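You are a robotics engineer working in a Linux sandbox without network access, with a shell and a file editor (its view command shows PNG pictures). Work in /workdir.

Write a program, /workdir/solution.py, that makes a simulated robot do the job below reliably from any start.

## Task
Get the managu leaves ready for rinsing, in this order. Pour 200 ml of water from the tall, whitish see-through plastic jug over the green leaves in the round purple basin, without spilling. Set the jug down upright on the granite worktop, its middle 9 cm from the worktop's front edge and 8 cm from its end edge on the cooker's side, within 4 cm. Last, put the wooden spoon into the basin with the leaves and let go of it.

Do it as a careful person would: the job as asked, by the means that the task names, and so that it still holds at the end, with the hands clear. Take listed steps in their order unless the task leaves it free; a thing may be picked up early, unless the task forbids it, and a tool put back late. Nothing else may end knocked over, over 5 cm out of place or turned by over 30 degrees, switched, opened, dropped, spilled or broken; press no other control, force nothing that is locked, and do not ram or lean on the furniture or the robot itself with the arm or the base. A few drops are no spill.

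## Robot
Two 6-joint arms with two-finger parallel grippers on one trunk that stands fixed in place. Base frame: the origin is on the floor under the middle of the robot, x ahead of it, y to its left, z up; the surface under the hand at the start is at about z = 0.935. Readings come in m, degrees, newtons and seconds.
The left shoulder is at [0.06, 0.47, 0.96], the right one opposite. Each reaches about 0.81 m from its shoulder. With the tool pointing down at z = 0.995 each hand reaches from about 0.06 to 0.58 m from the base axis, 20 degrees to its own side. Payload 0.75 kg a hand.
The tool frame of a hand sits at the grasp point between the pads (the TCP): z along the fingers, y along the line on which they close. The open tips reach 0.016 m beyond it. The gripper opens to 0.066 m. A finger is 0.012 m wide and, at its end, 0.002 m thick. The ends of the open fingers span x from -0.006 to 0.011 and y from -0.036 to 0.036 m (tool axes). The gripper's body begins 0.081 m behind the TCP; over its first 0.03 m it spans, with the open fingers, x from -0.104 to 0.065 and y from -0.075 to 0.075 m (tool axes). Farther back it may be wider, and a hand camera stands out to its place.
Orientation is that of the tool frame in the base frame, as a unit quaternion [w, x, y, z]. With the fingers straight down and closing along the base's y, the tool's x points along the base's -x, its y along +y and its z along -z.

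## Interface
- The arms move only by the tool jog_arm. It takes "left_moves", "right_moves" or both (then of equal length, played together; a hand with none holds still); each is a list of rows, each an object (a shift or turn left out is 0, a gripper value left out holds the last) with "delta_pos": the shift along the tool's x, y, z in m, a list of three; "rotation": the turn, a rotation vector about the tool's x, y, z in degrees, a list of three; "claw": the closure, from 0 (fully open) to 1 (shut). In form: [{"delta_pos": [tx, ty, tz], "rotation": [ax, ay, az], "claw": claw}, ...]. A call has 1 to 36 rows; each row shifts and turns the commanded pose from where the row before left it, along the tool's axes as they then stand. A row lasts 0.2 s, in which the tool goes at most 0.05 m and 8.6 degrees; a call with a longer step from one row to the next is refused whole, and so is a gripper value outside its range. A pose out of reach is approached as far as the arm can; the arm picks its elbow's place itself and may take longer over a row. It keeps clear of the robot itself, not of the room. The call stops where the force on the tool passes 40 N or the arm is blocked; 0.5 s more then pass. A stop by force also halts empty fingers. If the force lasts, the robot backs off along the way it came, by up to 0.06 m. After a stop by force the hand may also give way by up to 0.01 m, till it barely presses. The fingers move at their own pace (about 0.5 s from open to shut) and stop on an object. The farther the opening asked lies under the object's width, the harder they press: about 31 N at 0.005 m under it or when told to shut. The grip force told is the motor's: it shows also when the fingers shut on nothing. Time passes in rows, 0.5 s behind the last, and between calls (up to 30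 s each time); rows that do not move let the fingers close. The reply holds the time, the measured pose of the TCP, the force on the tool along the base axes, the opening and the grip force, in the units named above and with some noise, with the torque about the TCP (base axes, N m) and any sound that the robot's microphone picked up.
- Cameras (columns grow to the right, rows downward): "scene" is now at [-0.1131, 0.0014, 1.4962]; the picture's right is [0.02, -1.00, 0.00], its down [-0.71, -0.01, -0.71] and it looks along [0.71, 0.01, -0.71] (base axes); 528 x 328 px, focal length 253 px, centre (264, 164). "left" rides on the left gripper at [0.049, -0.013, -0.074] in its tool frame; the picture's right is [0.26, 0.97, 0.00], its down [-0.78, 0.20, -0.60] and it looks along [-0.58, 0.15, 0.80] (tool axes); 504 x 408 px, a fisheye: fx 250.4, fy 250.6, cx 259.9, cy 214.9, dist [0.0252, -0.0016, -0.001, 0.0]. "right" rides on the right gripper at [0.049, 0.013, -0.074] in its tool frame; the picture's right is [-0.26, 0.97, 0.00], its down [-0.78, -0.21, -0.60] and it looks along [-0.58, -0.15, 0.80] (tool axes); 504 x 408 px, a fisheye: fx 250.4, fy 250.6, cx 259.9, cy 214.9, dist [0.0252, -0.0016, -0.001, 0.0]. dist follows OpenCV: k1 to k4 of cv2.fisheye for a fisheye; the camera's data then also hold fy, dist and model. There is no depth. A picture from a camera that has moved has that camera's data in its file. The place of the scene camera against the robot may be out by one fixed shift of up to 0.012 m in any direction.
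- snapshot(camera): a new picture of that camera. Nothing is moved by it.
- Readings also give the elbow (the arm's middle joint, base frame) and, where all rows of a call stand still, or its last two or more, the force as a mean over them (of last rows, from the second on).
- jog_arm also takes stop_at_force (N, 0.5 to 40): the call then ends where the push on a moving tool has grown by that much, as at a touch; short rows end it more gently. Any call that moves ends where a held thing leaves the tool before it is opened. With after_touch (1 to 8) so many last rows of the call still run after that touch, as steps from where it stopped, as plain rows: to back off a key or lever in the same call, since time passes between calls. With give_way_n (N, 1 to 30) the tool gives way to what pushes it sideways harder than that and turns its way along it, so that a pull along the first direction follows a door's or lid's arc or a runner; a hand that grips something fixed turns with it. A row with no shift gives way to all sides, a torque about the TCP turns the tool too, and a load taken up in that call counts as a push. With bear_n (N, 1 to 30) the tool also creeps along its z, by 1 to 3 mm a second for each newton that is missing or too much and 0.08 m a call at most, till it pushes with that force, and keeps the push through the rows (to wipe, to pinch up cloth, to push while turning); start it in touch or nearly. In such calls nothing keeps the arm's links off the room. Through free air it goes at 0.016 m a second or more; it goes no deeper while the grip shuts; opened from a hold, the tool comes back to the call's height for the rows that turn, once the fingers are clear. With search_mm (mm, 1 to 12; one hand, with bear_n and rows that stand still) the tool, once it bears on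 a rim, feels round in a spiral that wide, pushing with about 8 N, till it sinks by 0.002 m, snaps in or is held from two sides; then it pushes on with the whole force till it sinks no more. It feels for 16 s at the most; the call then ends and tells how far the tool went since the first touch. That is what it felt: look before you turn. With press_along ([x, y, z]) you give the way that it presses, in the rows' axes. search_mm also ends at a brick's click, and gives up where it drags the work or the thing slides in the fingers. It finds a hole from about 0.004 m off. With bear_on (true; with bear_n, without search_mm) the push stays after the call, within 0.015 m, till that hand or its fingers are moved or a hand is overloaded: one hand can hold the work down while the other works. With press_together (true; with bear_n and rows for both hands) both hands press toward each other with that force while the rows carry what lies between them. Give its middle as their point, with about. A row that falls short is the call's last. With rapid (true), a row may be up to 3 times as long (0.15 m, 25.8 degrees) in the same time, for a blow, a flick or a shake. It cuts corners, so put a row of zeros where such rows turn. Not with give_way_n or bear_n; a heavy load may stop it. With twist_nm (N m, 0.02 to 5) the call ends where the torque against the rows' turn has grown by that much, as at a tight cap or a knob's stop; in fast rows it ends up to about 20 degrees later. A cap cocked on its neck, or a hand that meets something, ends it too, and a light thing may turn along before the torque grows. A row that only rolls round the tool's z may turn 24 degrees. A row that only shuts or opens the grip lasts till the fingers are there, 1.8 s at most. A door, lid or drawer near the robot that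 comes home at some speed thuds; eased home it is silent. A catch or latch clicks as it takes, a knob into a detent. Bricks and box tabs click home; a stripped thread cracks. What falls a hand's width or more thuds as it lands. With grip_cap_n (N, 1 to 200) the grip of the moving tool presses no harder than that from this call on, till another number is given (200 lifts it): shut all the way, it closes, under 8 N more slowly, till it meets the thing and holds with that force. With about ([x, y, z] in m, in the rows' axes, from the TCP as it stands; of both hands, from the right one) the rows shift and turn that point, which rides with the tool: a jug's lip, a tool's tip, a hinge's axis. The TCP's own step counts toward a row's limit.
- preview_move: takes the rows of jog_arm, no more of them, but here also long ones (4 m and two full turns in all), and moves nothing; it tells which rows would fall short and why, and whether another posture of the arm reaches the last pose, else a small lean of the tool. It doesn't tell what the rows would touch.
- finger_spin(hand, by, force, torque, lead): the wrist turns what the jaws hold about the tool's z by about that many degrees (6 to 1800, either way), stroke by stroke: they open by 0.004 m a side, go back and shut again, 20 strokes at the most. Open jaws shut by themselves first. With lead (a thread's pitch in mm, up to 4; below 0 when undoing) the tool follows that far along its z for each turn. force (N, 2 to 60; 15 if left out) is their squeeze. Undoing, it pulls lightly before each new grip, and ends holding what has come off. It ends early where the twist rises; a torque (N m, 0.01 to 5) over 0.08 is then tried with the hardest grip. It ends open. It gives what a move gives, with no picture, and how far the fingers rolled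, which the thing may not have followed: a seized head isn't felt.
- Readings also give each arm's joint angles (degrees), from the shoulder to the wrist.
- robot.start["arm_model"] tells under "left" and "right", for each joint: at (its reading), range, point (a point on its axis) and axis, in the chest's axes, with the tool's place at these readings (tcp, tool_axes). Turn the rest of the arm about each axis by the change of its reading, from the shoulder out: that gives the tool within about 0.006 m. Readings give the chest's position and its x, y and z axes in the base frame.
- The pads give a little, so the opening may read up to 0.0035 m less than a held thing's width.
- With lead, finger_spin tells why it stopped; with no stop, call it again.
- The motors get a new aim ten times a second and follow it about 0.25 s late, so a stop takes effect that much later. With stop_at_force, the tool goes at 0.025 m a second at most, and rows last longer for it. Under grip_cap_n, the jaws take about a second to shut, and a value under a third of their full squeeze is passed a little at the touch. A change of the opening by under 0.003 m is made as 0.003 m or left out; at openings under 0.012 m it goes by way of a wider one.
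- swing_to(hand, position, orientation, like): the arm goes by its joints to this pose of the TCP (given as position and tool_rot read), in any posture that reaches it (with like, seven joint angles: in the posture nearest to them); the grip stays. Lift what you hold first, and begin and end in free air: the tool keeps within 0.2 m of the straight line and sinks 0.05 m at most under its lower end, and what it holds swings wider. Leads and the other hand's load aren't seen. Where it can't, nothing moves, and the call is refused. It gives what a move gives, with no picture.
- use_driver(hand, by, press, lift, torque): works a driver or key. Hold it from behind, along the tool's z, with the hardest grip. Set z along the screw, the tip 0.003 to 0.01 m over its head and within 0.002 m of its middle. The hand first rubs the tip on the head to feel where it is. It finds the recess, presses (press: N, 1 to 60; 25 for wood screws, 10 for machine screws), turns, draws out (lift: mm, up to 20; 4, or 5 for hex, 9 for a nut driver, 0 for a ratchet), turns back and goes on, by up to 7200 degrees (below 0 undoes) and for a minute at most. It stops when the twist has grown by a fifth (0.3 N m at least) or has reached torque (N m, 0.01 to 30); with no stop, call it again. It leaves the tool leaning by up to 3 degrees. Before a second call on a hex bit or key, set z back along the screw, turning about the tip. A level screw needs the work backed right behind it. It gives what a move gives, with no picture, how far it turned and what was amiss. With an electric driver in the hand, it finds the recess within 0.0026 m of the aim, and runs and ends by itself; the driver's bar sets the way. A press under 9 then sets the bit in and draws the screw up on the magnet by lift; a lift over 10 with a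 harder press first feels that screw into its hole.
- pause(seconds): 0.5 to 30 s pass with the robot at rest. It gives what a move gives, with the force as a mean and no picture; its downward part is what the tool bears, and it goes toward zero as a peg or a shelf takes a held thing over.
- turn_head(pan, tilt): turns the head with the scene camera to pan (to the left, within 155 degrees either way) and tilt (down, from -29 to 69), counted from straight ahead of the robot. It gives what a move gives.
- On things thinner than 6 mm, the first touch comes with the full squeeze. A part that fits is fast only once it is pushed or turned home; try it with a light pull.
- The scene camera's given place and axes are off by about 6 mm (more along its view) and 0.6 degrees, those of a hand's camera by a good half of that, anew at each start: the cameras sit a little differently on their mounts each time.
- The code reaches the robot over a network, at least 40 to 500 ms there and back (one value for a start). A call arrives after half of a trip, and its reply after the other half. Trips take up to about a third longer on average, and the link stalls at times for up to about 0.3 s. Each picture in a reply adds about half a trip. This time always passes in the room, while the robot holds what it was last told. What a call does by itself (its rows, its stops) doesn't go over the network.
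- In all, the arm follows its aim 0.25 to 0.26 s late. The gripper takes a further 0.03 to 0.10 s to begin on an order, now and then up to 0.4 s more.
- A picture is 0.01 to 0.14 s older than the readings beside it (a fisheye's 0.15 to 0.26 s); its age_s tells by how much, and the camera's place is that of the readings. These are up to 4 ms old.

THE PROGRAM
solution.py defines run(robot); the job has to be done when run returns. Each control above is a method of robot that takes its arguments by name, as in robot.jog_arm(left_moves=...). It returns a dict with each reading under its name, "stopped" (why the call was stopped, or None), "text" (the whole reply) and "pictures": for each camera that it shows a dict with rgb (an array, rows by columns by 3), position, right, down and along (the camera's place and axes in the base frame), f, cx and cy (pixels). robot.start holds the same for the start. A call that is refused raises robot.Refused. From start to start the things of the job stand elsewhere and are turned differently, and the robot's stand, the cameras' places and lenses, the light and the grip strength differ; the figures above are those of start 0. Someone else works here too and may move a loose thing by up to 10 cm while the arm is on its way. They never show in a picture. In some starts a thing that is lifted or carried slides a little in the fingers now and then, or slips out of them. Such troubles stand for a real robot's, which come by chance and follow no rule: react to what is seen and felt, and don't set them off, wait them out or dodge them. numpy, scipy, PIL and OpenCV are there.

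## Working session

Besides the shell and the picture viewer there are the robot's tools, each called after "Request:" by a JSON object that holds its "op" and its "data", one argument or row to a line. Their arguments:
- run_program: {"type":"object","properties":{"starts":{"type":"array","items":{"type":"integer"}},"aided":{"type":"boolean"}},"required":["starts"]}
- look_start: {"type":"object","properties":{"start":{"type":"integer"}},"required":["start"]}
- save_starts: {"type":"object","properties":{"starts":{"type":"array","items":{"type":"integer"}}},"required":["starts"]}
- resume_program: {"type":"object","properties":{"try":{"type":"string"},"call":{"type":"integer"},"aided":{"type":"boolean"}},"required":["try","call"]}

Start 0 reads:
clock: 0.0
left_position: [0.3006, 0.4697, 1.1588]
left_tool_rot: [-0.001, -0.001, 1.0, 0.001]
left_ft_force: [-0.4, 0.2, -2.0]
left_ft_torque: [0.03, 0.04, 0.01]
left_opening: 0.0659
left_grasp_force: 0.0
left_joint angles: [0.1, -19.4, 0.0, 90.8, -0.1, 108.8, 0.1]
left_elbow: [0.0169, 0.4701, 1.263]
right_position: [0.3002, -0.4702, 1.1582]
right_tool_rot: [-0.003, -0.001, 1.0, -0.001]
right_ft_force: [0.5, -0.3, 0.3]
right_ft_torque: [-0.02, -0.05, -0.05]
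right_opening: 0.0659
right_grasp_force: 0.0
right_joint angles: [0.0, -19.3, 0.0, 90.8, -0.1, 108.9, -0.1]
right_elbow: [0.017, -0.47, 1.2632]
chest position: [0.0001, -0.0001, 0.9599]
chest axes: [[1.0, 0.0, 0.0], [0.0, 1.0, 0.0], [0.0, 0.0, 1.0]]
head pan, tilt: [0.9, 45.1]
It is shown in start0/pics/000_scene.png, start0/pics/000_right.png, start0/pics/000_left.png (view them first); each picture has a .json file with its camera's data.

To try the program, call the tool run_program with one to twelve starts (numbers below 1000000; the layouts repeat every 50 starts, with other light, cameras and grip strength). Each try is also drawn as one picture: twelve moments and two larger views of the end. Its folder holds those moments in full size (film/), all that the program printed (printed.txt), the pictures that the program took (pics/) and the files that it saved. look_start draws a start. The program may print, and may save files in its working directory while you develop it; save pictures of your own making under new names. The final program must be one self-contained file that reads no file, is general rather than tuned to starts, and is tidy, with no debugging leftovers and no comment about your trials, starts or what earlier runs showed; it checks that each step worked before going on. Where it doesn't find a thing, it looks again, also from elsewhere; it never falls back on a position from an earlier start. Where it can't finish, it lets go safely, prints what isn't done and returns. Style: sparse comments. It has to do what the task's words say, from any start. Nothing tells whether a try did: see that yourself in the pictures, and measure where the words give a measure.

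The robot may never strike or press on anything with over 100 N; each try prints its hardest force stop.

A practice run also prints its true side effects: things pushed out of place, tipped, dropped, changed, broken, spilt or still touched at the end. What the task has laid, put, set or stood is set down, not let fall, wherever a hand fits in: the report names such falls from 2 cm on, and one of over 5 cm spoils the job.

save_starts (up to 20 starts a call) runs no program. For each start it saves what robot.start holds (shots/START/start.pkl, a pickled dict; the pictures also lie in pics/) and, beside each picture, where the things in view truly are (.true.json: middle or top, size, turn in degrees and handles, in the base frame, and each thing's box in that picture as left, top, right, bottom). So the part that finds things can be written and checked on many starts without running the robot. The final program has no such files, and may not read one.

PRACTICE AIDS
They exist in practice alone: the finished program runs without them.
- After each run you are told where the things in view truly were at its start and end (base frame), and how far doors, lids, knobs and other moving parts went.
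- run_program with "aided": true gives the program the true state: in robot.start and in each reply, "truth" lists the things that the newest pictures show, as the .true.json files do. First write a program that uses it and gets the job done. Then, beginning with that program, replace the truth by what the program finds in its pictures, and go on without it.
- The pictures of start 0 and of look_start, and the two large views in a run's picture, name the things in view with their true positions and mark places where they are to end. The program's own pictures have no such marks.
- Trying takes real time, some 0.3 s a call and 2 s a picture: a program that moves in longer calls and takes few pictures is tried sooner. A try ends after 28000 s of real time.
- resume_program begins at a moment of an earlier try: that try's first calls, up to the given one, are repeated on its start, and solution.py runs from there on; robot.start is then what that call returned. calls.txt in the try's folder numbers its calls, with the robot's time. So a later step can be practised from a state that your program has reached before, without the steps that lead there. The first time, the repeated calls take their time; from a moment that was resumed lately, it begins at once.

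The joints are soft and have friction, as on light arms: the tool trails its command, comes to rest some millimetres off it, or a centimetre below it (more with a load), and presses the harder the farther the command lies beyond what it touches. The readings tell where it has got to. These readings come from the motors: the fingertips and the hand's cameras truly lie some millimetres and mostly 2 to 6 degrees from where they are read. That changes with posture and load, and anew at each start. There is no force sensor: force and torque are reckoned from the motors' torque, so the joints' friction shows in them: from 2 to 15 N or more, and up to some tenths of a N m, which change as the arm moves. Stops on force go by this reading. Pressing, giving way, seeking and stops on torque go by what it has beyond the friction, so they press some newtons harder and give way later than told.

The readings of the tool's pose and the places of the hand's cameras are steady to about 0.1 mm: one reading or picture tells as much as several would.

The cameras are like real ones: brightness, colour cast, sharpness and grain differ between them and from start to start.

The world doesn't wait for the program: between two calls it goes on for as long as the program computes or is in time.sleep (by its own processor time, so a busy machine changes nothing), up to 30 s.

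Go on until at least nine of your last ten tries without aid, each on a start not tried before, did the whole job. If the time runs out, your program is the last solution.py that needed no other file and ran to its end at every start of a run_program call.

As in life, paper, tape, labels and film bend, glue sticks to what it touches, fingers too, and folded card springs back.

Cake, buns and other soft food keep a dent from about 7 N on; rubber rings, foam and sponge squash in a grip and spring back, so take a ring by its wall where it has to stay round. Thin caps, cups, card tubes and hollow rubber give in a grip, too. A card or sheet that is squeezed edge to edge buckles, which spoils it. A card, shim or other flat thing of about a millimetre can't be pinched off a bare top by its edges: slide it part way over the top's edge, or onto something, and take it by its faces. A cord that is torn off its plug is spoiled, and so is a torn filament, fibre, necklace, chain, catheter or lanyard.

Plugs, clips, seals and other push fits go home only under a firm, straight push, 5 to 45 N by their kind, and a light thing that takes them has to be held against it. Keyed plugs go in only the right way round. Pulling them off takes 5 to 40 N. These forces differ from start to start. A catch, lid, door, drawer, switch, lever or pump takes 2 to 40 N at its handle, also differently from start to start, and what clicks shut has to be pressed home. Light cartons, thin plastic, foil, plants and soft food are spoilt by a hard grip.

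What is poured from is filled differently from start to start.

```bash
cd /workdir; ls -laR . | head -60; cat start0/pics/*.json; nproc; free -g; python3 -V
```

```text
.:
total 16
drwxr-xr-x  4 agent agent 4096 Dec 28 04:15 .
drwxr-xr-x 22 root  root  4096 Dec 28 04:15 ..
drwxr-xr-x  2 agent agent 4096 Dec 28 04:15 pics
drwxr-xr-x  3 agent agent 4096 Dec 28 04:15 start0

./pics:
total 8
drwxr-xr-x 2 agent agent 4096 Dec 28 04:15 .
drwxr-xr-x 4 agent agent 4096 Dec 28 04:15 ..

./start0:
total 12
drwxr-xr-x 3 agent agent 4096 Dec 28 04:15 .
drwxr-xr-x 4 agent agent 4096 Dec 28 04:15 ..
drwxr-xr-x 2 agent agent 4096 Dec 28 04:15 pics

./start0/pics:
total 960
drwxr-xr-x 2 agent agent   4096 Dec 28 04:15 .
drwxr-xr-x 3 agent agent   4096 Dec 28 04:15 ..
-rw-r--r-- 1 agent agent    271 Jan  1  1970 000_left.json
-rw-r--r-- 1 agent agent 326748 Jan  1  1970 000_left.png
-rw-r--r-- 1 agent agent    274 Jan  1  1970 000_right.json
-rw-r--r-- 1 agent agent 342103 Jan  1  1970 000_right.png
-rw-r--r-- 1 agent agent    197 Jan  1  1970 000_scene.json
-rw-r--r-- 1 agent agent 287436 Jan  1  1970 000_scene.png
{"position": [0.2522, 0.4561, 1.2333], "right": [-0.2588, 0.9659, 0.0008], "down": [0.7755, 0.2074, 0.5963], "along": [0.5759, 0.1548, -0.8028], "f": 250.4, "cx": 259.9, "cy": 214.9, "fy": 250.6, "dist": [0.0252, -0.0016, -0.001, 0.0], "model": "fisheye", "age_s": 0.215}{"position": [0.2527, -0.4569, 1.2323], "right": [0.2523, 0.9677, -0.0041], "down": [0.7796, -0.2007, 0.5932], "along": [0.5732, -0.1529, -0.8051], "f": 250.4, "cx": 259.9, "cy": 214.9, "fy": 250.6, "dist": [0.0252, -0.0016, -0.001, 0.0], "model": "fisheye", "age_s": 0.159}{"position": [-0.1131, 0.0014, 1.4962], "right": [0.0151, -0.9999, 0.0], "down": [-0.7081, -0.0107, -0.706], "along": [0.706, 0.0107, -0.7082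], "f": 252.6, "cx": 264.0, "cy": 164.0, "age_s": 0.026}2
               total        used        free      shared  buff/cache   available
Mem:               3           0           3           0           0           3
Swap:              0           0           0
Python 3.13.15
```

View /workdir/start0/pics/000_scene.png

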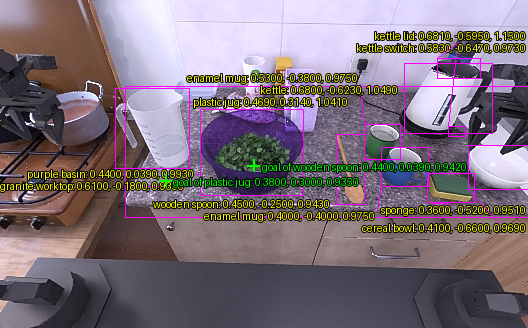

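View /workdir/start0/pics/000_right.png

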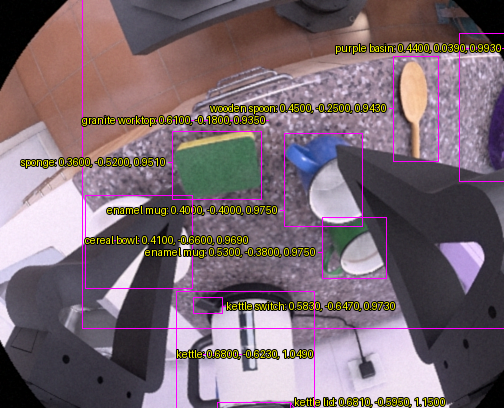

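View /workdir/start0/pics/000_left.png

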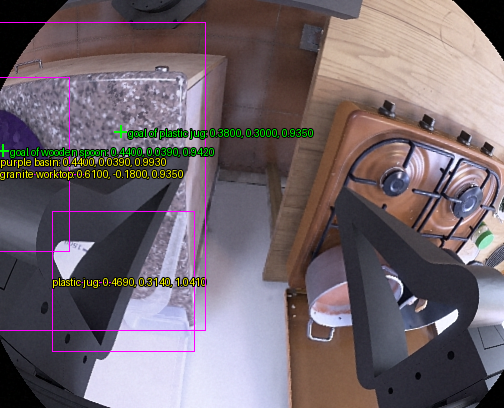

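Request:
{"op": "save_starts", "data": {
  "starts": [0,1,2,3,4,5,6,7,8,9,10,11,12,13,14,15,16,17,18,19]
}}

```text
shots/0: start.pkl, pics/000_scene.true.json, pics/000_right.true.json, pics/000_left.true.json
shots/1: start.pkl, pics/000_scene.true.json, pics/000_right.true.json, pics/000_left.true.json
shots/2: start.pkl, pics/000_scene.true.json, pics/000_right.true.json, pics/000_left.true.json
shots/3: start.pkl, pics/000_scene.true.json, pics/000_right.true.json, pics/000_left.true.json
shots/4: start.pkl, pics/000_scene.true.json, pics/000_right.true.json, pics/000_left.true.json
shots/5: start.pkl, pics/000_scene.true.json, pics/000_right.true.json, pics/000_left.true.json
shots/6: start.pkl, pics/000_scene.true.json, pics/000_right.true.json, pics/000_left.true.json
shots/7: start.pkl, pics/000_scene.true.json, pics/000_right.true.json, pics/000_left.true.json
shots/8: start.pkl, pics/000_scene.true.json, pics/000_right.true.json, pics/000_left.true.json
shots/9: start.pkl, pics/000_scene.true.json, pics/000_right.true.json, pics/000_left.true.json
shots/10: start.pkl, pics/000_scene.true.json, pics/000_right.true.json, pics/000_left.true.json
shots/11: start.pkl, pics/000_scene.true.json, pics/000_right.true.json, pics/000_left.true.json
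shots/12: start.pkl, pics/000_scene.true.json, pics/000_right.true.json, pics/000_left.true.json
shots/13: start.pkl, pics/000_scene.true.json, pics/000_right.true.json, pics/000_left.true.json
shots/14: start.pkl, pics/000_scene.true.json, pics/000_right.true.json, pics/000_left.true.json
shots/15: start.pkl, pics/000_scene.true.json, pics/000_right.true.json, pics/000_left.true.json
shots/16: start.pkl, pics/000_scene.true.json, pics/000_right.true.json, pics/000_left.true.json
shots/17: start.pkl, pics/000_scene.true.json, pics/000_right.true.json, pics/000_left.true.json
shots/18: start.pkl, pics/000_scene.true.json, pics/000_right.true.json, pics/000_left.true.json
shots/19: start.pkl, pics/000_scene.true.json, pics/000_right.true.json, pics/000_left.true.json
```

```bash
cd /workdir; ls shots/0 shots/0/pics; cat shots/0/pics/000_scene.true.json; echo; python3 -c "
import pickle
d=pickle.load(open('shots/0/start.pkl','rb'))
for k,v in d.items():
    if k=='pictures':
        for c,p in v.items(): print(c,{a:(b.shape if hasattr(b,'shape') else b) for a,b in p.items()})
    else: print(k,':',v)
"; pip list 2>/dev/null
```

```text
shots/0:
pics
start.pkl

shots/0/pics:
000_left.json
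000_left.png
000_left.true.json
000_right.json
000_right.png
000_right.true.json
000_scene.json
000_scene.png
000_scene.true.json
{"time_s": 0.0, "things": [{"name": "plastic jug", "centre": [0.469, 0.314, 1.041], "size": [0.192, 0.124, 0.212], "yaw": -86.0, "tilt": 0, "foot_top_z": [0.935, 1.147], "box": [115, 88, 189, 168]}, {"name": "purple basin", "centre": [0.44, 0.039, 0.993], "size": [0.266, 0.262, 0.116], "yaw": 88.0, "tilt": 0, "foot_top_z": [0.935, 1.051], "box": [200, 109, 303, 195]}, {"name": "granite worktop", "top": [0.61, -0.18, 0.935], "size": [0.58, 1.08], "yaw": -180.0, "box": [125, 86, 528, 217]}, {"name": "wooden spoon", "centre": [0.45, -0.25, 0.943], "size": [0.299, 0.048, 0.016], "yaw": 180.0, "tilt": 0, "foot_top_z": [0.935, 0.951], "handles": [[0.509, -0.25, 0.941]], "box": [336, 134, 364, 204]}, {"name": "sponge", "centre": [0.36, -0.52, 0.951], "corners": [[0.382, -0.569, 0.938], [0.397, -0.481, 0.938], [0.338, -0.471, 0.952], [0.323, -0.559, 0.964]], "top_z": 0.967, "box": [427, 173, 474, 202]}, {"name": "enamel mug", "centre": [0.4, -0.4, 0.975], "size": [0.118, 0.086, 0.08], "yaw": -140.0, "tilt": 0, "foot_top_z": [0.935, 1.015], "handles": [[0.356, -0.437, 0.986]], "box": [381, 147, 428, 186]}, {"name": "cereal bowl", "centre": [0.41, -0.66, 0.969], "size": [0.15, 0.148, 0.068], "yaw": -180.0, "tilt": 0, "foot_top_z": [0.935, 1.003], "box": [468, 145, 528, 189]}, {"name": "enamel mug", "centre": [0.53, -0.38, 0.975], "size": [0.118, 0.086, 0.08], "yaw": -60.0, "tilt": 0, "foot_top_z": [0.935, 1.015], "handles": [[0.558, -0.429, 0.986]], "box": [364, 124, 400, 159]}, {"name": "kettle switch", "centre": [0.583, -0.647, 0.973], "handles": [[0.579, -0.65, 0.977]], "moves": "turns", "axis": [0.5, -0.87, 0.0], "pivot": [0.617, -0.628, 0.973], "now":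 0.0, "shut_open": [0.0, 14.0], "box": [448, 126, 465, 136]}, {"name": "kettle lid", "centre": [0.681, -0.595, 1.15], "handles": [[0.68, -0.579, 1.173]], "moves": "turns", "axis": [1.0, 0.0, 0.0], "pivot": [0.68, -0.654, 1.15], "now": -0.0, "shut_open": [0.0, 82.0], "box": [437, 58, 480, 78]}, {"name": "kettle", "centre": [0.68, -0.623, 1.049], "size": [0.219, 0.156, 0.196], "yaw": -90.0, "tilt": 0, "foot_top_z": [0.951, 1.147], "handles": [[0.68, -0.717, 1.064]], "box": [404, 63, 492, 133]}]}
stopped : None
text : clock: 0.0
left_position: [0.3006, 0.4697, 1.1588]
left_tool_rot: [-0.001, -0.001, 1.0, 0.001]
left_ft_force: [-0.4, 0.2, -2.0]
left_ft_torque: [0.03, 0.04, 0.01]
left_opening: 0.0659
left_grasp_force: 0.0
left_joint angles: [0.1, -19.4, 0.0, 90.8, -0.1, 108.8, 0.1]
left_elbow: [0.0169, 0.4701, 1.263]
right_position: [0.3002, -0.4702, 1.1582]
right_tool_rot: [-0.003, -0.001, 1.0, -0.001]
right_ft_force: [0.5, -0.3, 0.3]
right_ft_torque: [-0.02, -0.05, -0.05]
right_opening: 0.0659
right_grasp_force: 0.0
right_joint angles: [0.0, -19.3, 0.0, 90.8, -0.1, 108.9, -0.1]
right_elbow: [0.017, -0.47, 1.2632]
chest position: [0.0001, -0.0001, 0.9599]
chest axes: [[1.0, 0.0, 0.0], [0.0, 1.0, 0.0], [0.0, 0.0, 1.0]]
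head pan, tilt: [0.9, 45.1]
clock : 0.0
left_position : [0.3006, 0.4697, 1.1588]
left_tool_rot : [-0.001, -0.001, 1.0, 0.001]
left_ft_force : [-0.4, 0.2, -2.0]
left_ft_torque : [0.03, 0.04, 0.01]
left_opening : 0.0659
left_grasp_force : 0.0
left_joint angles : [0.1, -19.4, 0.0, 90.8, -0.1, 108.8, 0.1]
left_elbow : [0.0169, 0.4701, 1.263]
right_position : [0.3002, -0.4702, 1.1582]
right_tool_rot : [-0.003, -0.001, 1.0, -0.001]
right_ft_force : [0.5, -0.3, 0.3]
right_ft_torque : [-0.02, -0.05, -0.05]
right_opening : 0.0659
right_grasp_force : 0.0
right_joint angles : [0.0, -19.3, 0.0, 90.8, -0.1, 108.9, -0.1]
right_elbow : [0.017, -0.47, 1.2632]
chest position : [0.0001, -0.0001, 0.9599]
chest axes : [[1.0, 0.0, 0.0], [0.0, 1.0, 0.0], [0.0, 0.0, 1.0]]
head pan, tilt : [0.9, 45.1]
scene {'position': (3,), 'right': (3,), 'down': (3,), 'along': (3,), 'f': 252.6, 'cx': 264.0, 'cy': 164.0, 'age_s': 0.026, 'rgb': (328, 528, 3)}
right {'position': (3,), 'right': (3,), 'down': (3,), 'along': (3,), 'f': 250.4, 'cx': 259.9, 'cy': 214.9, 'fy': 250.6, 'dist': (4,), 'model': 'fisheye', 'age_s': 0.159, 'rgb': (408, 504, 3)}
left {'position': (3,), 'right': (3,), 'down': (3,), 'along': (3,), 'f': 250.4, 'cx': 259.9, 'cy': 214.9, 'fy': 250.6, 'dist': (4,), 'model': 'fisheye', 'age_s': 0.215, 'rgb': (408, 504, 3)}
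arm_model : {'left': {'at': [0.12, -19.37, 0.0, 90.77, -0.11, 108.76, 0.11], 'range': [[-175.0, 175.0], [-104.0, 70.0], [0.0, 0.0], [2.0, 178.0], [-175.0, 175.0], [-105.0, 126.0], [-175.0, 175.0]], 'point': [[0.06, 0.47, -0.0481], [0.06, 0.47, 0.0], [0.06, 0.47, 0.0], [0.0167, 0.4701, 0.3028], [0.2062, 0.4697, 0.3665], [0.301, 0.4695, 0.3984], [0.3007, 0.4697, 0.2937]], 'axis': [[0.0, 0.0, -1.0], [0.0021, 1.0, 0.0], [0.0, 0.0, 0.0], [0.0021, 1.0, 0.0], [-0.9478, 0.002, -0.3189], [0.0015, 1.0, 0.0018], [0.0029, -0.0018, 1.0]], 'slides': [False, False, False, False, False, False, False], 'tcp': [0.3005, 0.4698, 0.1987], 'tool_axes': [[-1.0, -0.0011, 0.0021], [-0.0011, 1.0, 0.0018], [-0.0021, 0.0018, -1.0]]}, 'right': {'at': [0.04, -19.27, 0.0, 90.8, -0.1, 108.89, -0.14], 'range': [[-175.0, 175.0], [-104.0, 70.0], [0.0, 0.0], [2.0, 178.0], [-175.0, 175.0], [-105.0, 126.0], [-175.0, 175.0]], 'point': [[0.06, -0.47, -0.048], [0.06, -0.47, 0.0], [0.06, -0.47, 0.0], [0.0172, -0.47, 0.3028], [0.2069, -0.4699, 0.3662], [0.3017, -0.4699, 0.3979], [0.301, -0.47, 0.2932]], 'axis': [[0.0, 0.0, 1.0], [-0.0006, 1.0, 0.0], [0.0, 0.0, 0.0], [-0.0006, 1.0, 0.0], [0.9485, 0.0006, 0.3169], [0.0, 1.0, -0.0017], [-0.0073, -0.0017, -1.0]], 'slides': [False, False, False, False, False, False, False], 'tcp': [0.3003, -0.4702, 0.1982], 'tool_axes': [[-1.0, -0.0016, 0.0065], [-0.0016, 1.0, -0.0017], [-0.0065, -0.0017, -1.0]]}}
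```

Request:
{"op": "save_starts", "data": {
  "starts": [20,21,22,23,24,25,26,27,28,29,30,31,32,33,34,35,36,37,38,39]
}}

```text
shots/20: start.pkl, pics/000_scene.true.json, pics/000_right.true.json, pics/000_left.true.json
shots/21: start.pkl, pics/000_scene.true.json, pics/000_right.true.json, pics/000_left.true.json
shots/22: start.pkl, pics/000_scene.true.json, pics/000_right.true.json, pics/000_left.true.json
shots/23: start.pkl, pics/000_scene.true.json, pics/000_right.true.json, pics/000_left.true.json
shots/24: start.pkl, pics/000_scene.true.json, pics/000_right.true.json, pics/000_left.true.json
shots/25: start.pkl, pics/000_scene.true.json, pics/000_right.true.json, pics/000_left.true.json
shots/26: start.pkl, pics/000_scene.true.json, pics/000_right.true.json, pics/000_left.true.json
shots/27: start.pkl, pics/000_scene.true.json, pics/000_right.true.json, pics/000_left.true.json
shots/28: start.pkl, pics/000_scene.true.json, pics/000_right.true.json, pics/000_left.true.json
shots/29: start.pkl, pics/000_scene.true.json, pics/000_right.true.json, pics/000_left.true.json
shots/30: start.pkl, pics/000_scene.true.json, pics/000_right.true.json, pics/000_left.true.json
shots/31: start.pkl, pics/000_scene.true.json, pics/000_right.true.json, pics/000_left.true.json
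shots/32: start.pkl, pics/000_scene.true.json, pics/000_right.true.json, pics/000_left.true.json
shots/33: start.pkl, pics/000_scene.true.json, pics/000_right.true.json, pics/000_left.true.json
shots/34: start.pkl, pics/000_scene.true.json, pics/000_right.true.json, pics/000_left.true.json
shots/35: start.pkl, pics/000_scene.true.json, pics/000_right.true.json, pics/000_left.true.json
shots/36: start.pkl, pics/000_scene.true.json, pics/000_right.true.json, pics/000_left.true.json
shots/37: start.pkl, pics/000_scene.true.json, pics/000_right.true.json, pics/000_left.true.json
shots/38: start.pkl, pics/000_scene.true.json, pics/000_right.true.json, pics/000_left.true.json
shots/39: start.pkl, pics/000_scene.true.json, pics/000_right.true.json, pics/000_left.true.json
```

```bash
cd /workdir; mkdir -p dev; cat > dev/summ.py <<'E'
import json,pickle,glob,os
for s in sorted(int(x) for x in os.listdir('shots')):
    T={}
    for c in ('scene','left','right'):
        for t in json.load(open(f'shots/{s}/pics/000_{c}.true.json'))['things']:
            T.setdefault(t['name'],t)
    d=pickle.load(open(f'shots/{s}/start.pkl','rb'))
    def f(n):
        t=T.get(n)
        if not t: return 'none'
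        return f"{t.get('centre',t.get('top'))} {t['size']} {t['yaw']}"
    print(s,'J',f('plastic jug'),'B',f('purple basin'),'S',f('wooden spoon'),'W',f('granite worktop'), d['head pan, tilt'], d['left_position'])
E
python3 dev/summ.py
```

```text
0 J [0.469, 0.314, 1.041] [0.192, 0.124, 0.212] -86.0 B [0.44, 0.039, 0.993] [0.266, 0.262, 0.116] 88.0 S [0.45, -0.25, 0.943] [0.299, 0.048, 0.016] 180.0 W [0.61, -0.18, 0.935] [0.58, 1.08] -180.0 [0.9, 45.1] [0.3006, 0.4697, 1.1588]
1 J [0.439, 0.196, 1.041] [0.192, 0.124, 0.212] -176.0 B [0.425, -0.081, 0.993] [0.266, 0.262, 0.116] 102.0 S [0.45, -0.3, 0.943] [0.299, 0.048, 0.016] 180.0 W none [-1.4, 42.4] [0.3004, 0.4704, 1.1583]
2 J [0.389, 0.277, 1.041] [0.192, 0.124, 0.212] -11.0 B [0.424, -0.047, 0.993] [0.266, 0.262, 0.116] -82.0 S [0.45, -0.25, 0.943] [0.299, 0.048, 0.016] 180.0 W none [5.0, 42.8] [0.3002, 0.4696, 1.1576]
3 J [0.448, 0.217, 1.041] [0.192, 0.124, 0.212] 157.0 B [0.394, -0.076, 0.993] [0.266, 0.262, 0.116] 4.0 S [0.428, -0.28, 0.943] [0.299, 0.048, 0.016] -11.0 W [0.61, -0.28, 0.935] [0.58, 1.08] -180.0 [-8.8, 45.9] [0.3002, 0.4703, 1.1583]
4 J [0.439, 0.272, 1.041] [0.192, 0.124, 0.212] 10.0 B [0.387, 0.002, 0.993] [0.266, 0.262, 0.116] 178.0 S [0.392, -0.239, 0.943] [0.299, 0.048, 0.016] -12.0 W [0.56, -0.18, 0.935] [0.58, 1.08] -180.0 [-3.4, 39.5] [0.3001, 0.4701, 1.1581]
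5 J [0.563, 0.316, 1.041] [0.192, 0.124, 0.212] -19.0 B [0.474, 0.047, 0.993] [0.266, 0.262, 0.116] -180.0 S [0.434, -0.196, 0.943] [0.299, 0.048, 0.016] -173.0 W [0.61, -0.18, 0.935] [0.58, 1.08] -180.0 [0.5, 36.8] [0.3007, 0.4695, 1.1577]
6 J [0.55, 0.307, 1.041] [0.192, 0.124, 0.212] -89.0 B [0.474, 0.047, 0.993] [0.266, 0.262, 0.116] -180.0 S [0.571, -0.22, 0.943] [0.299, 0.048, 0.016] -5.0 W [0.61, -0.18, 0.935] [0.58, 1.08] -180.0 [15.7, 44.8] [0.3005, 0.4701, 1.1577]
7 J [0.531, 0.245, 1.041] [0.192, 0.124, 0.212] 11.0 B [0.458, -0.1, 0.993] [0.266, 0.262, 0.116] -95.0 S [0.5, -0.3, 0.943] [0.299, 0.048, 0.016] 180.0 W none [-7.6, 37.2] [0.3005, 0.4701, 1.158]
8 J [0.559, 0.302, 1.041] [0.192, 0.124, 0.212] 81.0 B [0.524, 0.047, 0.993] [0.266, 0.262, 0.116] -180.0 S [0.464, -0.269, 0.943] [0.299, 0.048, 0.016] 179.0 W [0.66, -0.18, 0.935] [0.58, 1.08] -180.0 [-0.6, 48.4] [0.3006, 0.4705, 1.1573]
9 J [0.482, 0.253, 1.041] [0.192, 0.124, 0.212] -124.0 B [0.423, -0.049, 0.993] [0.266, 0.262, 0.116] -99.0 S [0.45, -0.3, 0.943] [0.299, 0.048, 0.016] 180.0 W none [5.2, 41.3] [0.3002, 0.4695, 1.1578]
10 J [0.434, 0.323, 1.041] [0.192, 0.124, 0.212] 9.0 B [0.365, -0.013, 0.993] [0.266, 0.262, 0.116] -178.0 S [0.4, -0.25, 0.943] [0.299, 0.048, 0.016] 180.0 W none [7.0, 41.6] [0.3006, 0.4701, 1.1583]
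11 J [0.476, 0.254, 1.041] [0.192, 0.124, 0.212] -72.0 B [0.474, -0.003, 0.993] [0.266, 0.262, 0.116] -180.0 S [0.407, -0.244, 0.943] [0.299, 0.048, 0.016] 176.0 W [0.61, -0.23, 0.935] [0.58, 1.08] -180.0 [-6.1, 44.5] [0.3005, 0.4696, 1.1578]
12 J [0.383, 0.349, 1.041] [0.192, 0.124, 0.212] -89.0 B [0.474, 0.097, 0.993] [0.266, 0.262, 0.116] -180.0 S [0.442, -0.152, 0.943] [0.299, 0.048, 0.016] 167.0 W [0.61, -0.13, 0.935] [0.58, 1.08] -180.0 [23.8, 42.4] [0.3004, 0.4705, 1.1575]
13 J [0.566, 0.319, 1.041] [0.192, 0.124, 0.212] 176.0 B [0.398, -0.014, 0.993] [0.266, 0.262, 0.116] 97.0 S [0.501, -0.268, 0.943] [0.299, 0.048, 0.016] -1.0 W [0.61, -0.18, 0.935] [0.58, 1.08] -180.0 [2.8, 34.3] [0.3007, 0.4699, 1.158]
14 J [0.438, 0.154, 1.041] [0.192, 0.124, 0.212] -136.0 B [0.372, -0.127, 0.993] [0.266, 0.262, 0.116] -99.0 S [0.389, -0.37, 0.943] [0.299, 0.048, 0.016] -177.0 W [0.56, -0.33, 0.935] [0.58, 1.08] -180.0 [0.4, 39.1] [0.3003, 0.4705, 1.1579]
15 J [0.447, 0.306, 1.041] [0.192, 0.124, 0.212] 0.0 B [0.455, 0.052, 0.993] [0.266, 0.262, 0.116] -177.0 S [0.488, -0.245, 0.943] [0.299, 0.048, 0.016] 5.0 W [0.61, -0.18, 0.935] [0.58, 1.08] -180.0 [4.0, 45.1] [0.3005, 0.4706, 1.1576]
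16 J [0.513, 0.275, 1.041] [0.192, 0.124, 0.212] -120.0 B [0.435, -0.025, 0.993] [0.266, 0.262, 0.116] 172.0 S [0.508, -0.212, 0.943] [0.299, 0.048, 0.016] 180.0 W none [16.3, 42.8] [0.3001, 0.4699, 1.1581]
17 J [0.356, 0.21, 1.041] [0.192, 0.124, 0.212] -83.0 B [0.431, -0.098, 0.993] [0.266, 0.262, 0.116] 166.0 S [0.459, -0.336, 0.943] [0.299, 0.048, 0.016] -3.0 W none [5.7, 53.5] [0.3002, 0.4698, 1.1583]
18 J [0.427, 0.291, 1.041] [0.192, 0.124, 0.212] -172.0 B [0.424, 0.047, 0.993] [0.266, 0.262, 0.116] -180.0 S [0.36, -0.21, 0.943] [0.299, 0.048, 0.016] 174.0 W [0.56, -0.18, 0.935] [0.58, 1.08] -180.0 [6.4, 47.0] [0.3007, 0.4702, 1.1588]
19 J [0.528, 0.22, 1.041] [0.192, 0.124, 0.212] 180.0 B [0.492, 0.001, 0.993] [0.266, 0.262, 0.116] 5.0 S [0.486, -0.25, 0.943] [0.299, 0.048, 0.016] -24.0 W [0.66, -0.23, 0.935] [0.58, 1.08] -180.0 [7.1, 37.2] [0.3007, 0.4702, 1.1583]
20 J [0.549, 0.243, 1.041] [0.192, 0.124, 0.212] 168.0 B [0.552, -0.02, 0.993] [0.266, 0.262, 0.116] -170.0 S [0.602, -0.276, 0.943] [0.299, 0.048, 0.016] -175.0 W [0.76, -0.23, 0.935] [0.58, 1.08] -180.0 [-2.4, 30.0] [0.3, 0.47, 1.158]
21 J [0.556, 0.266, 1.041] [0.192, 0.124, 0.212] -169.0 B [0.402, -0.022, 0.993] [0.266, 0.262, 0.116] -170.0 S [0.51, -0.293, 0.943] [0.299, 0.048, 0.016] -4.0 W [0.61, -0.23, 0.935] [0.58, 1.08] -180.0 [7.1, 46.1] [0.3008, 0.4703, 1.1584]
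22 J [0.477, 0.356, 1.041] [0.192, 0.124, 0.212] -108.0 B [0.474, 0.097, 0.993] [0.266, 0.262, 0.116] -180.0 S [0.464, -0.195, 0.943] [0.299, 0.048, 0.016] 175.0 W [0.61, -0.13, 0.935] [0.58, 1.08] -180.0 [3.6, 39.0] [0.3004, 0.4701, 1.1586]
23 J [0.408, 0.189, 1.041] [0.192, 0.124, 0.212] 20.0 B [0.474, -0.053, 0.993] [0.266, 0.262, 0.116] -180.0 S [0.441, -0.257, 0.943] [0.299, 0.048, 0.016] -14.0 W [0.61, -0.28, 0.935] [0.58, 1.08] -180.0 [-6.7, 48.2] [0.3003, 0.47, 1.1582]
24 J [0.288, 0.263, 1.041] [0.192, 0.124, 0.212] 90.0 B [0.401, -0.013, 0.993] [0.266, 0.262, 0.116] -175.0 S [0.402, -0.28, 0.943] [0.299, 0.048, 0.016] 1.0 W [0.56, -0.23, 0.935] [0.58, 1.08] -180.0 [2.9, 52.5] [0.3001, 0.4706, 1.1581]
25 J [0.47, 0.288, 1.041] [0.192, 0.124, 0.212] -53.0 B [0.408, 0.006, 0.993] [0.266, 0.262, 0.116] 80.0 S [0.543, -0.24, 0.943] [0.299, 0.048, 0.016] -8.0 W [0.61, -0.18, 0.935] [0.58, 1.08] -180.0 [19.0, 47.9] [0.3005, 0.47, 1.158]
26 J [0.515, 0.314, 1.041] [0.192, 0.124, 0.212] -170.0 B [0.424, 0.047, 0.993] [0.266, 0.262, 0.116] -180.0 S [0.516, -0.222, 0.943] [0.299, 0.048, 0.016] -175.0 W [0.56, -0.18, 0.935] [0.58, 1.08] -180.0 [-0.5, 46.4] [0.3002, 0.4696, 1.1587]
27 J [0.386, 0.13, 1.041] [0.192, 0.124, 0.212] -175.0 B [0.424, -0.103, 0.993] [0.266, 0.262, 0.116] -180.0 S [0.36, -0.331, 0.943] [0.299, 0.048, 0.016] -8.0 W [0.56, -0.33, 0.935] [0.58, 1.08] -180.0 [-4.0, 40.7] [0.3005, 0.4701, 1.1578]
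28 J [0.575, 0.256, 1.041] [0.192, 0.124, 0.212] 17.0 B [0.467, -0.013, 0.993] [0.266, 0.262, 0.116] 93.0 S [0.47, -0.275, 0.943] [0.299, 0.048, 0.016] -170.0 W [0.66, -0.23, 0.935] [0.58, 1.08] -180.0 [6.2, 37.1] [0.3005, 0.4698, 1.1575]
29 J [0.493, 0.264, 1.041] [0.192, 0.124, 0.212] -1.0 B [0.504, 0.018, 0.993] [0.266, 0.262, 0.116] -88.0 S [0.582, -0.246, 0.943] [0.299, 0.048, 0.016] -170.0 W [0.71, -0.18, 0.935] [0.58, 1.08] -180.0 [11.9, 38.8] [0.3004, 0.47, 1.1582]
30 J [0.5, 0.255, 1.041] [0.192, 0.124, 0.212] -81.0 B [0.509, -0.1, 0.993] [0.266, 0.262, 0.116] -86.0 S [0.536, -0.308, 0.943] [0.299, 0.048, 0.016] -176.0 W none [3.7, 40.5] [0.3004, 0.4704, 1.1577]
31 J [0.397, 0.253, 1.041] [0.192, 0.124, 0.212] -93.0 B [0.462, -0.058, 0.993] [0.266, 0.262, 0.116] 163.0 S [0.5, -0.3, 0.943] [0.299, 0.048, 0.016] 180.0 W none [2.6, 35.8] [0.3003, 0.4701, 1.1584]
32 J [0.528, 0.22, 1.041] [0.192, 0.124, 0.212] 180.0 B [0.493, 0.004, 0.993] [0.266, 0.262, 0.116] 4.0 S [0.549, -0.299, 0.943] [0.299, 0.048, 0.016] 3.0 W [0.66, -0.23, 0.935] [0.58, 1.08] -180.0 [1.7, 35.3] [0.3005, 0.4701, 1.1585]
33 J [0.417, 0.201, 1.041] [0.192, 0.124, 0.212] -100.0 B [0.455, -0.086, 0.993] [0.266, 0.262, 0.116] -3.0 S [0.447, -0.306, 0.943] [0.299, 0.048, 0.016] 173.0 W none [8.2, 40.5] [0.3006, 0.4699, 1.1581]
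34 J [0.362, 0.263, 1.041] [0.192, 0.124, 0.212] -172.0 B [0.424, -0.003, 0.993] [0.266, 0.262, 0.116] -180.0 S [0.372, -0.218, 0.943] [0.299, 0.048, 0.016] -174.0 W [0.56, -0.23, 0.935] [0.58, 1.08] -180.0 [16.0, 45.2] [0.3004, 0.4704, 1.1579]
35 J [0.451, 0.379, 1.041] [0.192, 0.124, 0.212] -171.0 B [0.474, 0.097, 0.993] [0.266, 0.262, 0.116] -180.0 S [0.441, -0.146, 0.943] [0.299, 0.048, 0.016] 155.0 W [0.61, -0.13, 0.935] [0.58, 1.08] -180.0 [7.9, 43.9] [0.3005, 0.4698, 1.1581]
36 J [0.421, 0.289, 1.041] [0.192, 0.124, 0.212] 6.0 B [0.474, 0.047, 0.993] [0.266, 0.262, 0.116] -180.0 S [0.434, -0.197, 0.943] [0.299, 0.048, 0.016] 156.0 W [0.61, -0.18, 0.935] [0.58, 1.08] -180.0 [13.0, 46.4] [0.3004, 0.47, 1.1586]
37 J [0.545, 0.255, 1.041] [0.192, 0.124, 0.212] 97.0 B [0.449, 0.003, 0.993] [0.266, 0.262, 0.116] -90.0 S [0.462, -0.288, 0.943] [0.299, 0.048, 0.016] -1.0 W [0.61, -0.23, 0.935] [0.58, 1.08] -180.0 [6.2, 43.8] [0.3002, 0.4703, 1.1583]
38 J [0.415, 0.31, 1.041] [0.192, 0.124, 0.212] 1.0 B [0.411, 0.043, 0.993] [0.266, 0.262, 0.116] -99.0 S [0.441, -0.216, 0.943] [0.299, 0.048, 0.016] 179.0 W [0.61, -0.13, 0.935] [0.58, 1.08] -180.0 [10.6, 39.1] [0.3, 0.4701, 1.1581]
39 J [0.542, 0.266, 1.041] [0.192, 0.124, 0.212] -109.0 B [0.538, 0.004, 0.993] [0.266, 0.262, 0.116] -180.0 S [0.55, -0.25, 0.943] [0.299, 0.048, 0.016] 180.0 W [0.71, -0.18, 0.935] [0.58, 1.08] -180.0 [10.0, 46.4] [0.3005, 0.4694, 1.1583]
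```

```bash
cd /workdir; cat > dev/mont.py <<'E'
import sys,cv2,numpy as np
def mont(files,cols,out,scale=1.0,labels=None):
    ims=[cv2.imread(f) if isinstance(f,str) else f for f in files]
    h=max(i.shape[0] for i in ims); w=max(i.shape[1] for i in ims)
    rows=(len(ims)+cols-1)//cols
    M=np.zeros((rows*h,cols*w,3),np.uint8)
    for k,i in enumerate(ims):
        i=i.copy()
        if labels: cv2.putText(i,str(labels[k]),(4,18),0,0.6,(0,255,255),2)
        M[k//cols*h:k//cols*h+i.shape[0],k%cols*w:k%cols*w+i.shape[1]]=i
    if scale!=1: M=cv2.resize(M,None,fx=scale,fy=scale,interpolation=cv2.INTER_CUBIC if scale>1 else cv2.INTER_AREA)
    cv2.imwrite(out,M)
if __name__=='__main__':
    mont(sys.argv[4:],int(sys.argv[1]),sys.argv[3],float(sys.argv[2]),[f.split('/')[-1][:12] if 'shots' not in f else f.split('/')[1] for f in sys.argv[4:]])
E
python3 dev/mont.py 3 1 dev/m1.png shots/{0..11}/pics/000_scene.png; python3 -c "
import cv2
i=cv2.imread('shots/0/pics/000_scene.png'); cv2.imwrite('dev/a.png',cv2.resize(i,None,fx=3,fy=3,interpolation=cv2.INTER_CUBIC))"
```

```text
(no output)
```

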